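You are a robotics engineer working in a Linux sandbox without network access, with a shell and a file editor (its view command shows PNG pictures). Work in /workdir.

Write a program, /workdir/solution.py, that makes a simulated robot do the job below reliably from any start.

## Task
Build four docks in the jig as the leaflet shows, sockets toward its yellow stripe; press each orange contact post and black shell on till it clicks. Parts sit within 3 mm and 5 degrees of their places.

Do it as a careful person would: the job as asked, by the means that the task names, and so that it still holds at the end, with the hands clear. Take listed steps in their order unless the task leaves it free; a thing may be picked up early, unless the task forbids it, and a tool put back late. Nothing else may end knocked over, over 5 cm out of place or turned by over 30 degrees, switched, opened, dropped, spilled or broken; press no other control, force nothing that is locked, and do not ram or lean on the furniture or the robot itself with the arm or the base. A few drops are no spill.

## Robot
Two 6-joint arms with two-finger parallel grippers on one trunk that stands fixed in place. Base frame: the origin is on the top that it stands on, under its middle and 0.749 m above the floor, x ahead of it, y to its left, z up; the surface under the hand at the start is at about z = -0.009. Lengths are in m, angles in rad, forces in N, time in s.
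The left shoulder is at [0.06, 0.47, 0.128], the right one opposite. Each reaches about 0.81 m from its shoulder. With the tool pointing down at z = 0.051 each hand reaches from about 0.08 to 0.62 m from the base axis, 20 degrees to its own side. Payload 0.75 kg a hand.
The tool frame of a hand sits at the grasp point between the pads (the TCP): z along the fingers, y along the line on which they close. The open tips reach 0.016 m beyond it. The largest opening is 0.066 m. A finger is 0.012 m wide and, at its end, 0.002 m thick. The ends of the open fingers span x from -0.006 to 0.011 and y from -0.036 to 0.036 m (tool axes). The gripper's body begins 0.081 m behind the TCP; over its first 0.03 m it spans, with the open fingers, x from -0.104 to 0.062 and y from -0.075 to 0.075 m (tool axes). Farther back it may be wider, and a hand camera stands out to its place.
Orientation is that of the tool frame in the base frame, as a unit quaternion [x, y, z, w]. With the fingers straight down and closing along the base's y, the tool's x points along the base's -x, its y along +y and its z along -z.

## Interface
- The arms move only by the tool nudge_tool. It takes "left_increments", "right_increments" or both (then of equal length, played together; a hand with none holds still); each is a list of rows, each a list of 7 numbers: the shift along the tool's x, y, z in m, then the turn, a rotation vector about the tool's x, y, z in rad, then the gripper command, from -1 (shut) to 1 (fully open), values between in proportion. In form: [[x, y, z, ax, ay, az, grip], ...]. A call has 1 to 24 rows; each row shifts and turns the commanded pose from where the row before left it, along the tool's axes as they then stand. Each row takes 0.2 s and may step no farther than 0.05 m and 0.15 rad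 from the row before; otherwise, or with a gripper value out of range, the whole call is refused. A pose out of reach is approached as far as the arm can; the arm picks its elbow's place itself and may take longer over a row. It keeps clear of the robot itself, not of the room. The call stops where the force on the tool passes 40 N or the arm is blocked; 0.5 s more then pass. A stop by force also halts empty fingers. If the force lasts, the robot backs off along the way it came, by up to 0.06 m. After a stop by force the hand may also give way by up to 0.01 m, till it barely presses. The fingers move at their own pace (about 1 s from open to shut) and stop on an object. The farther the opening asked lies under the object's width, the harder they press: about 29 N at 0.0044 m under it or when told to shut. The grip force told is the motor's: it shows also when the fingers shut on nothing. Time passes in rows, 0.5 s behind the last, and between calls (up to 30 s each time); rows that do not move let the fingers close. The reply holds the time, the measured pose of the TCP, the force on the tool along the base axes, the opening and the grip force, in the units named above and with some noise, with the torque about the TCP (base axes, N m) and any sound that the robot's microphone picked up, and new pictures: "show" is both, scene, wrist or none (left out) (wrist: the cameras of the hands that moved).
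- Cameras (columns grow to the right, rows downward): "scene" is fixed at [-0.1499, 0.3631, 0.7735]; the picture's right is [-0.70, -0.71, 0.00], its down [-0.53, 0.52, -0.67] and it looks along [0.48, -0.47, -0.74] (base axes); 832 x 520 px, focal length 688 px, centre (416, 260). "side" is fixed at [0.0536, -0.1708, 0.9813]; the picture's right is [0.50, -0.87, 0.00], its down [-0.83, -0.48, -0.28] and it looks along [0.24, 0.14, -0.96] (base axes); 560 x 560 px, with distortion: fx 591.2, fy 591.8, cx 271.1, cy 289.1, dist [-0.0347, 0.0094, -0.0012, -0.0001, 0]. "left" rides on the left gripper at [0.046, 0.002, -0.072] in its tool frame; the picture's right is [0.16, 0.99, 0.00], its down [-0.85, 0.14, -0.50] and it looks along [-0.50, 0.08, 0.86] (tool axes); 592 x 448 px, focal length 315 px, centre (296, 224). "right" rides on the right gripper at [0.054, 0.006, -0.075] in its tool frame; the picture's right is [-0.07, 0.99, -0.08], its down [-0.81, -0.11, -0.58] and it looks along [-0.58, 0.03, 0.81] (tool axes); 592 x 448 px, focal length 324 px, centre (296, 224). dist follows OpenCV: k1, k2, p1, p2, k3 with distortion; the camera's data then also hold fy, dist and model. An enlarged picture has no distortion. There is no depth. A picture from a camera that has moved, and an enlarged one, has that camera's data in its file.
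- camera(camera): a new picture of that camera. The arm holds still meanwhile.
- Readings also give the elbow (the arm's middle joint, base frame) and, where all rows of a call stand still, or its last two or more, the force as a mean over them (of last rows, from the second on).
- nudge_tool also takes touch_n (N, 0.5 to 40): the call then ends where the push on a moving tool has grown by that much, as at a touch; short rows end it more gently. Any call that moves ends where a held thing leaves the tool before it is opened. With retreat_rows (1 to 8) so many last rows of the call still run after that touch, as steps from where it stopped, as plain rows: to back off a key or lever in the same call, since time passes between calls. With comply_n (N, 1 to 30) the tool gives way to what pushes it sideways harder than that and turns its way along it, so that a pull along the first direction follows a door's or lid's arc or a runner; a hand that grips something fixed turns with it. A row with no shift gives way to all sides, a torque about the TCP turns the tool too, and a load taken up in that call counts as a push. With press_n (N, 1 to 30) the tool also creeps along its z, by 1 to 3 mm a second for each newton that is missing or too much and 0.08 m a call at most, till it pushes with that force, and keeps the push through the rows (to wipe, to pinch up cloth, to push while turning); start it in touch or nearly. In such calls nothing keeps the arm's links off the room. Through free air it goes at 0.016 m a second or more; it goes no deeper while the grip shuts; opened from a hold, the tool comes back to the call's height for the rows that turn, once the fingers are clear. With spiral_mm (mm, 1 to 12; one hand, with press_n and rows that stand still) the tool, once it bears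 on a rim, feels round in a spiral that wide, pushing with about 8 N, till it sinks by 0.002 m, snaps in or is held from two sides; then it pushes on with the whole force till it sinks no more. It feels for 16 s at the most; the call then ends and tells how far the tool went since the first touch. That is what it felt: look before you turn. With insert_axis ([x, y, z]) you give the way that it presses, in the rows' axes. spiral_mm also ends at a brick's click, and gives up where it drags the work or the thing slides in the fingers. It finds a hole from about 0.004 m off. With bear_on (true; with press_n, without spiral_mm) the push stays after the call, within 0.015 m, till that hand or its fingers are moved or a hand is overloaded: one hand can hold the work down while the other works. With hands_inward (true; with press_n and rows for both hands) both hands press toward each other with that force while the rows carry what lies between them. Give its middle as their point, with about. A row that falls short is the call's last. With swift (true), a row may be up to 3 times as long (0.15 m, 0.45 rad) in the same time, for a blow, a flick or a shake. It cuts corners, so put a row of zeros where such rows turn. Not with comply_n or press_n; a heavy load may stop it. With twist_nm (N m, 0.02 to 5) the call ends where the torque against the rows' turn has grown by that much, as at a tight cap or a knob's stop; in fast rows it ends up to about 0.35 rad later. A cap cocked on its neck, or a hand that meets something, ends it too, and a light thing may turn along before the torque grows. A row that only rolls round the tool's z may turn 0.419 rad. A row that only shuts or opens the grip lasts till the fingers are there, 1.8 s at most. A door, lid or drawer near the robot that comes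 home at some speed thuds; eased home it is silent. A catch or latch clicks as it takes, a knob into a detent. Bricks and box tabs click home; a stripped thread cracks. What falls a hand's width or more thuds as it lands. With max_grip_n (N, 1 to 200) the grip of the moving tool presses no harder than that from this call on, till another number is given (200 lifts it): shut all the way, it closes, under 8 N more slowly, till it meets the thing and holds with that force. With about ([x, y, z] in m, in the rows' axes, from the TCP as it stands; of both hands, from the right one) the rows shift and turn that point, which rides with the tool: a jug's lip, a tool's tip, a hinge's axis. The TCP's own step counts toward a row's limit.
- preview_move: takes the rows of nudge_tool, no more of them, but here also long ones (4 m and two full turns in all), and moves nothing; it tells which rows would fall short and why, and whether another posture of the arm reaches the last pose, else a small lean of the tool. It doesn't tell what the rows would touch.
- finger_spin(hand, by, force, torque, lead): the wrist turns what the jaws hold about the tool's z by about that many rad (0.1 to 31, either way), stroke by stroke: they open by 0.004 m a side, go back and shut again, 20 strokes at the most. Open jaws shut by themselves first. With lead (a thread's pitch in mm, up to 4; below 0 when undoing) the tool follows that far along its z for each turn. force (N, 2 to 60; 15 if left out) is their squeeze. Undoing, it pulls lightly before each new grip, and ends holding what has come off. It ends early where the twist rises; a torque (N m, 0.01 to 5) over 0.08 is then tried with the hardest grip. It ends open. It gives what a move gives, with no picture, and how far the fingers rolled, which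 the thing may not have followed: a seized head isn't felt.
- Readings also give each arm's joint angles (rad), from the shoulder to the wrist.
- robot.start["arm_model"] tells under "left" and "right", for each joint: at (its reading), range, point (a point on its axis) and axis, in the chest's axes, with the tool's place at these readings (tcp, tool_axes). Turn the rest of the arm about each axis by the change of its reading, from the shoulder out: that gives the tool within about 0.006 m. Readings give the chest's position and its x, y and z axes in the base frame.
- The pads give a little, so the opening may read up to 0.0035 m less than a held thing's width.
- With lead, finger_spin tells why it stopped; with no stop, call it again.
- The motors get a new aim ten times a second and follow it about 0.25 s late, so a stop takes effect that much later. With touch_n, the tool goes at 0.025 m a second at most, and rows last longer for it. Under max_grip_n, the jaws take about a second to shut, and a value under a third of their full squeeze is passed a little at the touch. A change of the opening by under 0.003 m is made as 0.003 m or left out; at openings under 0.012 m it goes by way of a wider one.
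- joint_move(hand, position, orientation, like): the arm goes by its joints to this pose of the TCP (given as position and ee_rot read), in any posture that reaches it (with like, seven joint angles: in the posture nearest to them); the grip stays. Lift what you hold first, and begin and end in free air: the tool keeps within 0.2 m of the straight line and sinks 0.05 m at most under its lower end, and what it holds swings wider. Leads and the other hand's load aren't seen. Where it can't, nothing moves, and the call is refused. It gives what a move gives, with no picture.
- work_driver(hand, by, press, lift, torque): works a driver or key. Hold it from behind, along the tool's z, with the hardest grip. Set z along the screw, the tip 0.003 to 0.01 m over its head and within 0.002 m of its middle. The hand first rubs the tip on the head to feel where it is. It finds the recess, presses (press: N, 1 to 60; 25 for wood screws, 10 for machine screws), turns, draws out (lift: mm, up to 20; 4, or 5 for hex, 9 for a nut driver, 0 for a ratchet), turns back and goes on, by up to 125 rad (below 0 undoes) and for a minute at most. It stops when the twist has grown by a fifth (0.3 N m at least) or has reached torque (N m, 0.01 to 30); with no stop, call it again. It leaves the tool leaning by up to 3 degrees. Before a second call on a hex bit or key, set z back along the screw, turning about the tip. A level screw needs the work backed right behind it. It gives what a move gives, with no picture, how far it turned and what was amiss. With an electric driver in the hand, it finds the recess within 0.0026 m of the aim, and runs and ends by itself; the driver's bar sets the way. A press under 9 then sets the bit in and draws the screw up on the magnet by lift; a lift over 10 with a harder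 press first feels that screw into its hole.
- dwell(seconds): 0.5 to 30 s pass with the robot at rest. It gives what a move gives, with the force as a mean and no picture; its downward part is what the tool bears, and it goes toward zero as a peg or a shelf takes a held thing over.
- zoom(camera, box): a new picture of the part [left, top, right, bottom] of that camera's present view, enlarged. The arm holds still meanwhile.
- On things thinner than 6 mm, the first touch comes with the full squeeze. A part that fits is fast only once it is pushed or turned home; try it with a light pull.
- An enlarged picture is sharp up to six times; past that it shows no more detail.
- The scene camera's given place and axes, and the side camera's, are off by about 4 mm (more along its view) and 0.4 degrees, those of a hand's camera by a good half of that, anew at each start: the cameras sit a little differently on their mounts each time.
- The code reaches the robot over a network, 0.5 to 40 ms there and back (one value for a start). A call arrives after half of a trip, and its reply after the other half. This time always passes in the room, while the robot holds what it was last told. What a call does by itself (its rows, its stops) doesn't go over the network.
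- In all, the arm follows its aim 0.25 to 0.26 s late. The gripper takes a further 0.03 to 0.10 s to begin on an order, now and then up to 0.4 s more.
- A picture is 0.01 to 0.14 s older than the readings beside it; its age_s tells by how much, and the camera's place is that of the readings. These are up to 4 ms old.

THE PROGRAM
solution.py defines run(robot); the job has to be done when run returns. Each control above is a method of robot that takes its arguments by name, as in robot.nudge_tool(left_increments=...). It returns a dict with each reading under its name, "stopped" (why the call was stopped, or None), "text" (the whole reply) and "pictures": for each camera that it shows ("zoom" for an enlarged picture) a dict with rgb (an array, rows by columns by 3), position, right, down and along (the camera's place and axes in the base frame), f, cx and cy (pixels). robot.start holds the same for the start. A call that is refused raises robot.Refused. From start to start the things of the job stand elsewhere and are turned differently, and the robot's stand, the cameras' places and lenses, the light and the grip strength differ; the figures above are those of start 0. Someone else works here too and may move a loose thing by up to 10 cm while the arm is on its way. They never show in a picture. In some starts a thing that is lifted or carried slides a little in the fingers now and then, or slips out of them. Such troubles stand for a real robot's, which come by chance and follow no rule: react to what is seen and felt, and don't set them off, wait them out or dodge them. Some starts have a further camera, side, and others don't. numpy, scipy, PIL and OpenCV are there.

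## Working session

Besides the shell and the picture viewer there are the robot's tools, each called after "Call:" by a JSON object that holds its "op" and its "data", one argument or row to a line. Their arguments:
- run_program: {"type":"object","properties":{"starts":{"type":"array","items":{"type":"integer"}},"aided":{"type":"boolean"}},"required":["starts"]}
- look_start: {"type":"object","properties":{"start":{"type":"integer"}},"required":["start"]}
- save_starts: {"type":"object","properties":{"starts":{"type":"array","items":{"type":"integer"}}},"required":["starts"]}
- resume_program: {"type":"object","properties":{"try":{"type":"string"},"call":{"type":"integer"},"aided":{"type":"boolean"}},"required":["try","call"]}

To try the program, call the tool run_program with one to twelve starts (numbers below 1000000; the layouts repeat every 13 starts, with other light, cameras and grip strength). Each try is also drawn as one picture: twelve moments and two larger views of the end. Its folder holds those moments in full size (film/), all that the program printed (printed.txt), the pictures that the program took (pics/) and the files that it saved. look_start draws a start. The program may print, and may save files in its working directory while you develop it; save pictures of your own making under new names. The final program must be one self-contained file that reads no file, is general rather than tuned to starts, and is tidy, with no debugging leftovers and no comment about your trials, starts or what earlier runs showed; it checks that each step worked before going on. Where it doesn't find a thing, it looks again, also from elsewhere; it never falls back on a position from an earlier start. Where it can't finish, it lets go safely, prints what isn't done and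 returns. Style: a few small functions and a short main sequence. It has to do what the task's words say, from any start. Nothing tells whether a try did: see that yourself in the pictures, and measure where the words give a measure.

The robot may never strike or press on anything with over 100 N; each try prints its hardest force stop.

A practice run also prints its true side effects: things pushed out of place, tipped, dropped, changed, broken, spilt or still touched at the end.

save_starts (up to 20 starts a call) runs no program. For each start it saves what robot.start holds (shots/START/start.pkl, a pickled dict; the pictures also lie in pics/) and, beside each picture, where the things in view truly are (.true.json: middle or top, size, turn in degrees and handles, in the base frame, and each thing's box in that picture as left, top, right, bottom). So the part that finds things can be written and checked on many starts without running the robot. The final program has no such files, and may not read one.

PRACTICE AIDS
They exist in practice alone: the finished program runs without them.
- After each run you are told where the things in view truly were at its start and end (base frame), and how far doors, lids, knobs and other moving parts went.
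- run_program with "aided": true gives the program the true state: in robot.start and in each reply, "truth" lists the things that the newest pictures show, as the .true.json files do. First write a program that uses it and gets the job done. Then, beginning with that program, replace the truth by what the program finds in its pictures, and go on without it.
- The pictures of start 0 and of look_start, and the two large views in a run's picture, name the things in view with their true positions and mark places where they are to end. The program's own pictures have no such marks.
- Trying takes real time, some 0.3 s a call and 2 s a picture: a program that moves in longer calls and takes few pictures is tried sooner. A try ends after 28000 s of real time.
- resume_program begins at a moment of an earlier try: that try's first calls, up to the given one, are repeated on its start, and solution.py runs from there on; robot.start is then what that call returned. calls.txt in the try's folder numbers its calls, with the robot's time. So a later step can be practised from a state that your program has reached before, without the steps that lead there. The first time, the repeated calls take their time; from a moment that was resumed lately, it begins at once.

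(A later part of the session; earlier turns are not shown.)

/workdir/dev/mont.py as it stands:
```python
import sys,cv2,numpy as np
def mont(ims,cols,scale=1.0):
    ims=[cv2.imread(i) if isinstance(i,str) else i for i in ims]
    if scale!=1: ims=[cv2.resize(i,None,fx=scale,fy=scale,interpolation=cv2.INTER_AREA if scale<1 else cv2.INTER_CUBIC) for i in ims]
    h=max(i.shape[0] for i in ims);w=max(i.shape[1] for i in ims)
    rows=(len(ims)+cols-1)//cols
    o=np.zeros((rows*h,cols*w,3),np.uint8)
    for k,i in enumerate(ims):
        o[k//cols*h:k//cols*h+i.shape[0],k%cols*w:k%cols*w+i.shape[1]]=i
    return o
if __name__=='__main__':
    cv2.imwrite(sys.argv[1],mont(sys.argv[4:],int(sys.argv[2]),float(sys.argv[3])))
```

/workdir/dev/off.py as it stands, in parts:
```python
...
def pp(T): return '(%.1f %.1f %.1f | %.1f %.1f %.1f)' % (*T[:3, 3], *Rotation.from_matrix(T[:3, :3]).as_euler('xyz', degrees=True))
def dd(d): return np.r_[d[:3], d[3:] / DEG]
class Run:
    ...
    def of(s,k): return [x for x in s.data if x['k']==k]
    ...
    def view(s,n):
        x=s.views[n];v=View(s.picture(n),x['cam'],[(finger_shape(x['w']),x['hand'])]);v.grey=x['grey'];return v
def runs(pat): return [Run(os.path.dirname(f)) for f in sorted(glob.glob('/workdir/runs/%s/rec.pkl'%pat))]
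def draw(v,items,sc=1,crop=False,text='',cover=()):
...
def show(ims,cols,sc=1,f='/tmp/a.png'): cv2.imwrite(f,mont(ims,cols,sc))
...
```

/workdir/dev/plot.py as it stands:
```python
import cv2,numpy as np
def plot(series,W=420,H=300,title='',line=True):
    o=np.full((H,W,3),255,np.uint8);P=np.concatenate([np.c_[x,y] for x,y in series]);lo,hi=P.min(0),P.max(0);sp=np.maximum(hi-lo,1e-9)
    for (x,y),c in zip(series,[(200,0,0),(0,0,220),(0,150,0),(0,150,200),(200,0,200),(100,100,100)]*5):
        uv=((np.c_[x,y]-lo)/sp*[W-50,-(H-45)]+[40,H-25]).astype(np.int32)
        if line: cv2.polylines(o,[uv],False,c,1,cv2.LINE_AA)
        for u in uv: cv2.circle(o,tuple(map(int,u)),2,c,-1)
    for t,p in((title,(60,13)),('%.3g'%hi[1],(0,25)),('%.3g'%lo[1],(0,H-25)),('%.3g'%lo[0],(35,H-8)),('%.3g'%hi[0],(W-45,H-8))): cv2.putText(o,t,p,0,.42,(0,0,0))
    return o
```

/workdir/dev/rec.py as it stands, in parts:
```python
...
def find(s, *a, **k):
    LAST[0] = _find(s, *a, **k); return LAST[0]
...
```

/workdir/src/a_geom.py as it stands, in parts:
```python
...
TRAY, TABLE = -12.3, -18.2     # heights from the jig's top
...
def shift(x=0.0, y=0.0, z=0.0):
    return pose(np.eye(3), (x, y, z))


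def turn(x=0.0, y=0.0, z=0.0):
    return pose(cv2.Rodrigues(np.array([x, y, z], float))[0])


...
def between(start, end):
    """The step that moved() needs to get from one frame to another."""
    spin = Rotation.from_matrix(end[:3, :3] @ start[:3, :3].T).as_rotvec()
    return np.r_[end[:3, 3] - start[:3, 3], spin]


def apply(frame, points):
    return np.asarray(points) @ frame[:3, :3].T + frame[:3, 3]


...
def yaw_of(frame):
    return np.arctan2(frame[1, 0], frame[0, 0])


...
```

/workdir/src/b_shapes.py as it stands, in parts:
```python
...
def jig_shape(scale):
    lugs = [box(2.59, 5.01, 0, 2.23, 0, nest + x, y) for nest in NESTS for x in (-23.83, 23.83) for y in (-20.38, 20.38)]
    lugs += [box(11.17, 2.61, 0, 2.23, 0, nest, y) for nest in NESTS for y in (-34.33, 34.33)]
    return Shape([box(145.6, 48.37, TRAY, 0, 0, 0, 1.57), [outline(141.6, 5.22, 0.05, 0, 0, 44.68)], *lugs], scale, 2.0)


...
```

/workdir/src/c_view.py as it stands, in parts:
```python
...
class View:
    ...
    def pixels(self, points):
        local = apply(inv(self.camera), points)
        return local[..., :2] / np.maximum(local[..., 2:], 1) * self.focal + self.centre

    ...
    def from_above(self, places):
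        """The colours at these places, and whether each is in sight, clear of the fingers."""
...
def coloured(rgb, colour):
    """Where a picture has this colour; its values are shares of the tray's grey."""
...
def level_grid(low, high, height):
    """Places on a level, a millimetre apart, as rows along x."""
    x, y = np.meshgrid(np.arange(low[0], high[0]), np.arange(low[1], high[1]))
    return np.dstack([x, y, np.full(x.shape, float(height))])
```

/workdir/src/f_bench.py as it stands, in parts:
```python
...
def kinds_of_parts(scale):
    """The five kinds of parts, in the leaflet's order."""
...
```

View /tmp/a.png

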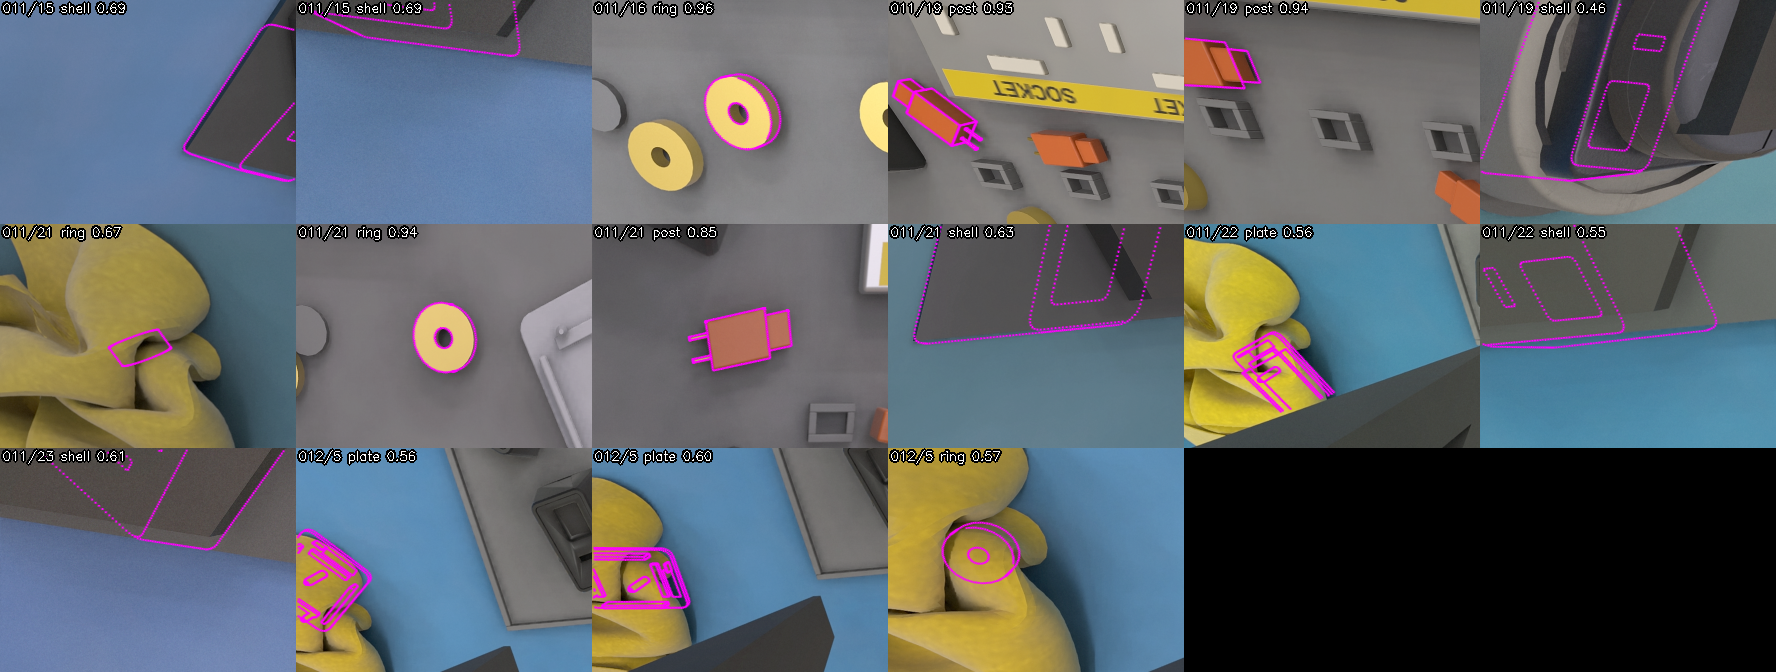

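```bash
cd /workdir/dev && cat > s3.py <<'E'
from off import *
for r in runs('011*')+runs('012*'):
    I=r.of('identify')
    print(r.name,'%.3f'%r.scale,*['%s(%.1f %.1f %.1f)'%(r.views[d['n']]['h'][0],*d['res'][0][:3,3]/r.scale) for d in sorted(I,key=lambda d:d['place'][0]) if d['ok'] and d['kind']=='board'],'plates',*['%.1f'%(d['res'][0][2,3]/r.scale) for d in I if d['res'][1]>.8 and d['kind']=='plate'],'tilt',np.mean([dd(between(np.eye(4),d['res'][0]@turn(z=-yaw_of(d['res'][0]))))[3:5] for d in I if d['res'][1]>.8 and d['kind']=='plate'],0),'cam',r.views[I[0]['n']]['cam'][:3,3].round())
E
python s3.py; grep -h rms ../runs/011*/notes.txt | sed 's/  */ /g' | cut -c1-150
```

```text
011/15 0.995 l(-100.4 152.6 -8.2) l(-32.1 152.5 -7.8) l(36.4 152.5 -7.7) r(100.7 152.7 -9.4) plates -17.2 -16.1 -16.6 -16.1 tilt [ 0.38 -0.07] cam [-208.   65.  310.]
011/16 1.015 l(-100.8 152.2 -9.6) l(-32.3 152.2 -9.6) l(36.1 152.1 -9.3) r(99.1 153.1 -9.7) plates -17.7 -16.7 -17.4 -22.0 tilt [0.09 0.04] cam [-191.   53.  307.]
011/18 1.054 l(-101.4 152.5 -9.3) l(-33.0 152.2 -9.2) l(35.3 151.8 -9.0) l(104.0 151.6 -9.4) plates -15.0 -17.8 -16.9 -16.1 tilt [-0.01 -0.37] cam [-198.   71.  312.]
011/19 0.978 l(-100.6 153.6 -7.8) l(-32.3 153.6 -7.4) l(36.2 153.7 -7.4) l(105.3 153.8 -7.8) plates -15.9 -15.2 -17.5 -17.0 tilt [ 0.42 -0.04] cam [-226.   61.  307.]
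011/20 1.034 l(-101.1 151.4 -10.4) l(-32.6 151.5 -10.3) l(35.9 151.5 -10.0) l(104.4 151.6 -9.9) plates -18.0 -18.1 -21.2 -18.0 tilt [-0.17 -0.01] cam [-206.   43.  304.]
011/21 1.028 l(-101.7 151.2 -10.3) l(-33.4 151.1 -10.0) l(35.0 151.1 -9.9) l(103.7 151.1 -9.8) plates -17.4 -16.7 -17.5 -16.5 tilt [-0.17 -0.26] cam [-199.   87.  315.]
011/22 1.003 l(-36.8 146.2 -8.0) l(36.2 136.2 -8.9) r(106.7 166.4 -10.0) plates -17.3 -17.2 -18.2 -18.7 tilt [0.62 0.06] cam [-209.   40.  303.]
011/23 0.988 l(-104.6 145.9 -10.2) l(-32.2 151.8 -9.1) l(36.0 151.7 -8.9) r(101.3 152.4 -9.7) plates -16.0 -17.9 -17.2 -17.9 tilt [0.8  0.54] cam [-195.   57.  307.]
011/24 1.014 l(-102.0 151.8 -10.1) l(-33.8 151.6 -9.7) l(42.0 153.8 -8.9) l(103.1 151.5 -9.8) plates -17.0 -14.2 -17.9 -17.0 tilt [ 0.5  -0.67] cam [-185.   45.  305.]
011/25 1.049 l(-101.6 152.1 -9.9) l(-32.9 152.1 -10.1) l(35.5 151.8 -9.8) r(101.5 152.5 -8.6) plates -17.6 -18.4 -20.6 -18.2 tilt [-0.27  0.41] cam [-189.   42.  305.]
012/0 1.004 l(-101.4 152.8 -9.9) l(-33.3 152.6 -8.8) l(35.1 152.6 -8.8) r(101.8 153.0 -6.9) plates -17.6 -16.2 -15.7 -16.3 tilt [-0.01  0.18] cam [-194.   88.  314.]
012/5 1.053 l(-101.4 153.4 -8.2) l(-33.1 153.3 -8.0) l(35.3 153.2 -8.0) r(102.0 154.1 -6.8) plates -16.8 -16.2 -15.4 -16.5 tilt [0.17 0.25] cam [-199.   71.  313.]
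[80] left 9 rms [0.38 0.16 0.37 0.27 0.11 0.07] off [ 0. -15.65 6.45 -6.16 15.31 -43.47] sag [-0. -8.39 16.76 6.01 22.85 0.67] (250.8 -4.4 20.7 | 0.0 
[80] right 9 rms [0.29 0.26 0.26 0.56 0.19 0.07] off [ 0. -6.3 9.85 38.88 -15.39 33.4 ] sag [-0. 3.39 4.68 12.52 12.43 2.38] (246.4 -2.2 17.6 | 0.0 0.
[82] left 9 rms [0.96 1.31 0.42 0.19 0.17 0.21] off [ 0. 3.01 4.32 -31.58 57.4 -46.89] sag [-0. 9.45 20.63 23.46 17.14 4.68] (278.2 -73.7 17.7 | 0.0 0
[82] right 9 rms [0.35 0.34 0.39 0.34 0.12 0.04] off [ 0. 1.08 3.38 2.59 21.95 -51.8 ] sag [ -0. 6.56 8.06 -4.66 -24.51 -2.24] (277.6 -74.0 15.6 | 0.0
[62] left 9 rms [0.2 0.22 0.36 0.32 0.16 0.08] off [ 0. -4.93 5.35 -47.06 -3.15 -16.62] sag [ 0. -6.76 -2.29 -2.6 15.48 2.79] (248.2 -20.2 14.8 | 0.0 
[62] right 9 rms [0.31 0.33 0.62 0.25 0.26 0.11] off [ 0. -20.18 14.49 38.06 30.42 0.94] sag [ 0. -17.89 8.09 -9.49 24.18 5.73] (230.0 -24.6 15.3 | 0.
[62] left 9 rms [0.27 0.17 0.44 0.22 0.17 0.08] off [ 0. -6.34 4.38 6.58 40.01 23.95] sag [ -0. -12.59 1.68 -3.19 18.84 4.28] (192.3 -20.3 15.1 | 0.0 
[62] right 9 rms [0.54 0.24 0.21 0.42 0.13 0.05] off [ 0. -6.33 14.11 22.87 17.1 58.66] sag [ -0. -11.04 19.4 8.94 0.24 0.08] (192.5 -19.7 15.5 | 0.0 
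[78] left 9 rms [0.25 0.15 0.31 0.31 0.14 0.09] off [ 0. 1.49 -2.31 -31.7 4.66 -11.92] sag [-0. -1.23 -3.01 2.49 -9.96 0.47] (274.5 -18.9 16.2 | 0.0 0
[78] right 9 rms [0.27 0.54 0.42 0.28 0.14 0.07] off [ 0. -2.81 -2.25 22.01 -18.57 -66.7 ] sag [ 0. 6.55 14.3 25.64 -10.64 0.88] (272.1 -19.4 19.9 | 0
[61] left 9 rms [0.36 0.22 0.24 0.99 0.11 0.07] off [ 0. -6.95 -0.42 -6.64 -35.11 9.73] sag [-0. -4.02 18.38 7.26 2.36 0.52] (166.9 -36.1 19.5 | 0.0 0
[61] right 9 rms [0.25 0.43 0.51 0.39 0.16 0.1 ] off [ 0. 1.25 4.84 12.1 36.92 13.76] sag [ 0. -1.69 4.12 29.06 -3.08 -1.18] (144.2 -35.9 18.4 | 0.0 0
[66] left 9 rms [0.19 0.28 0.12 0.25 0.1 0.09] off [ 0. -6.03 18.34 -110.22 -43.42 -10. ] sag [ 0. -15. 29.95 -8.57 16.75 6.29] (263.6 39.8 11.8 | 0.0
[66] right 9 rms [0.27 0.28 0.54 0.18 0.26 0.13] off [ 0. -5.32 13.95 32.28 -20.64 63.1 ] sag [ 0. 5.99 9.03 6.4 -7.84 0.7 ] (240.0 29.8 10.6 | 0.0 0.
[67] left 9 rms [0.32 0.23 0.18 0.3 0.1 0.06] off [ 0. 0.36 9.84 -1.06 -25.19 133.85] sag [ 0. -5.96 21.61 3.52 -2.31 2.31] (262.3 -45.5 19.0 | 0.0 0.
[67] right 9 rms [0.31 0.28 0.63 0.35 0.25 0.07] off [ 0. -5.9 -3.36 -15.97 33.08 -1.2 ] sag [-0. -8.1 -7.73 3.29 -3.02 1.71] (254.8 -48.1 20.9 | 0.0 
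[63] left 9 rms [0.66 0.32 0.47 0.85 0.18 0.11] off [ 0. -17.22 7.74 -1.82 -26.75 -4.18] sag [ -0. -14.34 -2.14 -41.44 -21.53 2.48] (200.2 -32.1 10.3 
[63] right 9 rms [0.36 0.27 0.32 0.61 0.17 0.09] off [ 0. -9.48 7.1 -51.73 18.53 -14.23] sag [ 0. -9.3 2.8 0.53 27.25 2.25] (197.8 -40.0 14.0 | 0.0 0.
[66] left 9 rms [0.23 0.24 0.34 0.38 0.16 0.11] off [ 0. -19.17 15.3 42.85 21.07 15.14] sag [ -0. -16.64 19.62 16.29 27.8 6.63] (235.7 -17.0 17.7 | 0.
[66] right 9 rms [0.22 0.29 0.49 0.24 0.16 0.06] off [ 0. -1.89 10.76 17.79 20.6 18.34] sag [-0. -4.76 18.1 11.85 9.88 -1.83] (240.3 -12.2 14.4 | 0.0 
[64] left 9 rms [0.21 0.34 0.3 0.23 0.08 0.07] off [ 0. -11.12 15.9 8.94 4.95 -55.91] sag [ 0. -5.03 5.93 -1.02 20.79 0.2 ] (236.4 0.2 16.0 | 0.0 0.0 
[64] right 9 rms [0.23 0.26 0.58 0.3 0.14 0.08] off [ 0. -10.42 6.71 18.14 6.33 -46.37] sag [-0. -5.35 24.94 1.65 15.11 -0.34] (241.0 0.6 19.3 | 0.0 0
[64] left 9 rms [0.25 0.21 0.29 0.41 0.09 0.09] off [ 0. -18.73 18.09 60.91 -5.3 -36.65] sag [ 0. -13.48 22.82 8.8 12.3 3.03] (222.7 -15.7 22.5 | 0.0 
[64] right 9 rms [0.35 0.26 0.29 0.45 0.12 0.07] off [ 0. 0.48 4.28 -34.73 -6.41 -59.5 ] sag [ 0. 3.18 22.85 -6.42 3.66 -0.96] (238.7 -14.4 20.7 | 0.0
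```

```bash
cd /workdir/dev && sed -i 's/box(145.6, 48.37, TRAY, 0/box(145.6, 48.37, -11.6, 0/' ../src/b_shapes.py && cat > s4.py <<'E'
from off import *
for r in runs('011_start2[0145]')+runs('012*'):
    K={k.name:k for k in kinds_of_parts(r.scale)};I=r.of('identify');J=jig_shape(r.scale);parts=I[-1]['parts']
    for d in r.of('view'):
        if r.log[d['n']-1][0]!='camera' or d['n']<I[0]['n']-1 or d['h']!='left': continue
        v=r.view(d['n']);T,s=v.find(J,[shift(z=z) for z in(0,-4)],6,(10,10,10,.05,.05,.05));o=[]
        if s<.6: continue
        for n,P in parts:
            if n in('board',) and (v.pixels(P[:3,3])[1]<290):
                Q,q=v.find(K[n].shape,[P],4,(5,5,10,.003,.003,.05));o.append('%s %.1f'%(n[0],Q[2,3]))
        print(r.name,d['n'],pp(T),'%.2f'%s,'z at left end %.1f'%apply(T,(-140,0,0))[2],*o)
E
python s4.py
```

```text
011/20 83 (-0.1 -0.5 -0.6 | 0.0 -0.2 -0.1) 0.96 z at left end -1.1 b -11.1 b -10.6 b -10.1 b -11.7
011/20 87 (-0.1 1.0 -0.0 | 0.4 0.0 0.1) 0.98 z at left end 0.1 b -10.4 b -12.9 b -10.2 b -8.7
011/21 85 (0.6 -1.1 -2.0 | 0.7 -0.0 -0.1) 0.99 z at left end -2.1 b -10.6 b -12.3 b -13.4 b -11.5
011/21 90 (0.8 -0.9 -1.0 | 0.4 0.1 0.0) 0.98 z at left end -0.7 b -10.2 b -11.8 b -10.9 b -10.1
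011/24 67 (-1.8 -0.8 14.3 | 0.6 -1.0 -0.0) 0.99 z at left end 11.8 b -10.7 b -8.6 b -13.0 b -13.0
011/24 82 (1.1 -0.9 -1.2 | 0.2 0.1 -0.1) 0.98 z at left end -1.0 b -9.0 b -11.6 b -9.9 b -12.5
011/24 84 (1.1 -0.4 -1.4 | 0.5 0.1 0.1) 0.84 z at left end -1.2 b -9.0 b -8.2 b -12.6 b -11.9
011/25 81 (0.5 0.0 -2.9 | 0.7 -0.1 -0.0) 0.99 z at left end -3.2 b -13.4 b -10.6 b -9.9 b -9.9
011/25 92 (1.0 0.2 -1.3 | 0.4 -0.1 -0.0) 0.99 z at left end -1.5 b -9.5 b -10.6 b -10.3 b -9.0
012/0 85 (1.2 -0.2 -3.4 | 2.6 -0.1 0.0) 1.00 z at left end -3.6 b -8.9 b -10.4 b -10.9 b -6.5
012/0 91 (0.6 0.1 -0.7 | 0.5 0.1 0.1) 0.97 z at left end -0.6 b -12.4 b -8.9 b -14.4 b -6.9
012/5 93 (0.5 0.2 -0.5 | 0.8 -0.0 0.0) 0.99 z at left end -0.6 b -10.4 b -9.8 b -11.6 b -11.1
012/5 98 (0.3 -0.1 -0.7 | 0.9 0.3 0.1) 0.93 z at left end -0.1 b -8.4 b -8.4 b -11.7 b -4.9
```

```bash
cd /workdir/dev && cat > s5.py <<'E'
from off import *
ims=[]
for r in runs('011_start1[69]'):
    I=r.of('identify')
    for d in r.of('view'):
        if r.log[d['n']-1][0]!='camera' or d['n']<I[0]['n']-1 or d['h']!='right': continue
        v=r.view(d['n']);g=r.of('view')[-1]['grey'];o=draw(v,[],1,text=str(g));m=coloured(v.rgb/g,'black');o[cv2.morphologyEx(np.uint8(m),cv2.MORPH_GRADIENT,np.ones((2,2)))>0]=(0,0,255);ims.append(o)
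show(ims,3,.9)
E
python s5.py
```

```text
(no output)
```

View /tmp/a.png

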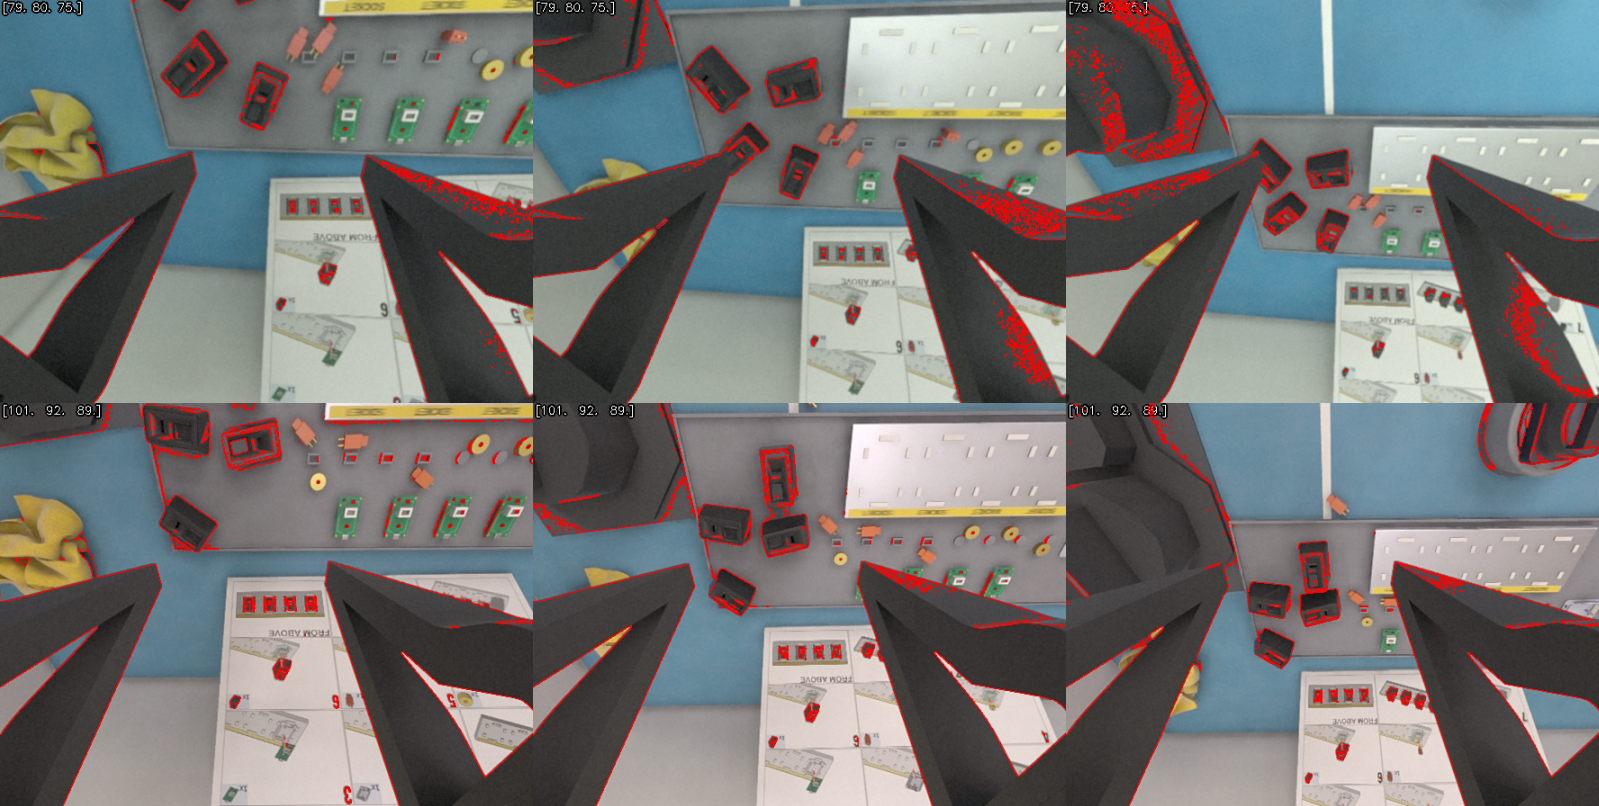

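```bash
cd /workdir/dev && grep -h 'identify' ../runs/011_start16/notes.txt | sed -n '14,40p' | cut -c1-90; cat > s6.py <<'E'
from off import *
for r in runs('011_start1[69]'):
    I=r.of('identify');kind=kinds_of_parts(r.scale)[4]
    for d in r.of('view'):
        if r.log[d['n']-1][0]!='camera' or d['n']<I[0]['n']-1 or d['h']!='right': continue
        v=r.view(d['n']);rgb,seen=v.from_above(level_grid((-320,60),(320,180),TRAY));g=np.median(rgb[seen],0)
        rgb,s2=v.from_above(level_grid((150,-50),(340,70),5));m=coloured(rgb/g,'black')&s2
        print(d['n'],seen.mean(),g,d['grey'],cv2.GaussianBlur(cv2.blur(np.float32(m),(45,45)),(0,0),9).max())
E
python s6.py 2>/dev/null
```

```text
[89] identify shell [205.  132.    6.6] (202.9 126.9 -15.3 | -0.2 -0.7 -22.7) 0.74 ok
[90] identify post [166.   76.    4.6] (158.2 62.6 -10.6 | 88.0 -2.9 151.8) 0.95 ok
[91] identify post [125.  105.    4.6] (130.6 123.4 -14.2 | 87.8 -0.5 -26.0) 0.94 ok
[92] identify post [140.   71.    4.6] (129.2 59.6 -16.9 | 85.9 1.9 145.1) 0.91 ok
[93] identify ring [478.  146.   -6.4] (476.7 150.6 -11.5 | 86.2 -3.2 47.9) 0.28 NO
[94] identify ring [465.  148.   -6.4] (461.9 150.2 -7.5 | 83.1 4.2 14.5) 0.32 NO
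[95] identify ring [473.  157.   -6.4] (473.3 153.9 -12.9 | 22.3 5.0 151.2) 0.24 NO
[96] identify ring [461.  160.   -6.4] (455.0 161.4 -5.4 | 85.9 1.2 98.7) 0.35 NO
[97] identify ring [453.  151.   -6.4] (450.7 147.9 -13.2 | 22.5 3.4 -92.5) 0.37 NO
[98] identify ring [479.  168.   -6.4] (472.6 176.4 -5.1 | 90.0 -0.9 25.9) 0.46 NO
[99] identify ring [470.  137.   -6.4] (463.7 128.9 -4.4 | 89.4 2.2 165.9) 0.37 NO
[100] identify ring [457.  139.   -6.4] (464.1 137.7 -14.7 | 19.5 -2.1 -60.4) 0.39 NO
[101] identify board [102.  165.   -4.4] (100.6 155.4 -9.8 | 0.3 0.1 0.1) 0.93 ok
[104] identify shell [431.  -31.    6.6] (449.6 -16.3 -10.9 | -0.4 -1.1 96.9) 0.37 NO
[105] identify shell [453.  -29.    6.6] (462.8 -14.9 -13.2 | 0.5 0.4 -84.5) 0.39 NO
[106] identify shell [409.  -33.    6.6] (416.1 -29.0 -16.4 | -1.3 0.8 10.9) 0.34 NO
[107] identify shell [475.  -26.    6.6] (466.1 -11.8 -12.2 | -0.6 -1.4 -79.2) 0.40 NO
[108] identify shell [388.  -40.    6.6] (381.6 -36.8 -18.1 | 0.7 -0.8 140.2) 0.39 NO
[109] identify shell [462.   -8.    6.6] (483.4 -5.8 -15.7 | 0.7 1.7 -72.1) 0.38 NO
[110] identify shell [466.  -47.    6.6] (476.6 -54.3 -19.9 | 1.2 -0.5 -79.0) 0.50 NO
[111] identify shell [440.  -10.    6.6] (431.8 -15.2 -21.8 | 0.8 0.7 100.9) 0.42 NO
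[112] identify ring [-117.    88.    -6.4] (-112.1 88.3 -11.6 | 0.2 0.9 -1.5) 0.98 ok
[115] identify shell [ 428.  -105.     6.6] (436.7 -102.4 -13.8 | 0.1 -0.1 -169.3) 0.37 NO
[116] identify shell [433.  -83.    6.6] (445.4 -66.8 -15.7 | -1.6 1.8 -35.1) 0.37 NO
[117] identify shell [ 438.  -125.     6.6] (435.7 -109.3 -11.4 | 0.7 1.4 11.2) 0.35 NO
[118] identify shell [440.  -62.    6.6] (449.8 -65.4 -20.3 | 0.4 -1.3 -33.9) 0.38 NO
[119] identify shell [ 451.  -143.     6.6] (461.2 -138.5 -18.2 | -0.2 0.8 52.1) 0.33 NO
87 0.6447786458333333 [75. 84. 77.] [90. 90. 90.] 0.11335961
103 0.21850260416666667 [79. 80. 75.] [75. 84. 77.] 0.79363924
114 0.0 [nan nan nan] [79. 80. 75.] 0.0
98 0.6870833333333334 [92. 88. 85.] [90. 90. 90.] 0.85648906
117 0.2918619791666667 [101.  92.  89.] [92. 88. 85.] 0.94360024
129 0.0 [nan nan nan] [101.  92.  89.] 0.0
```

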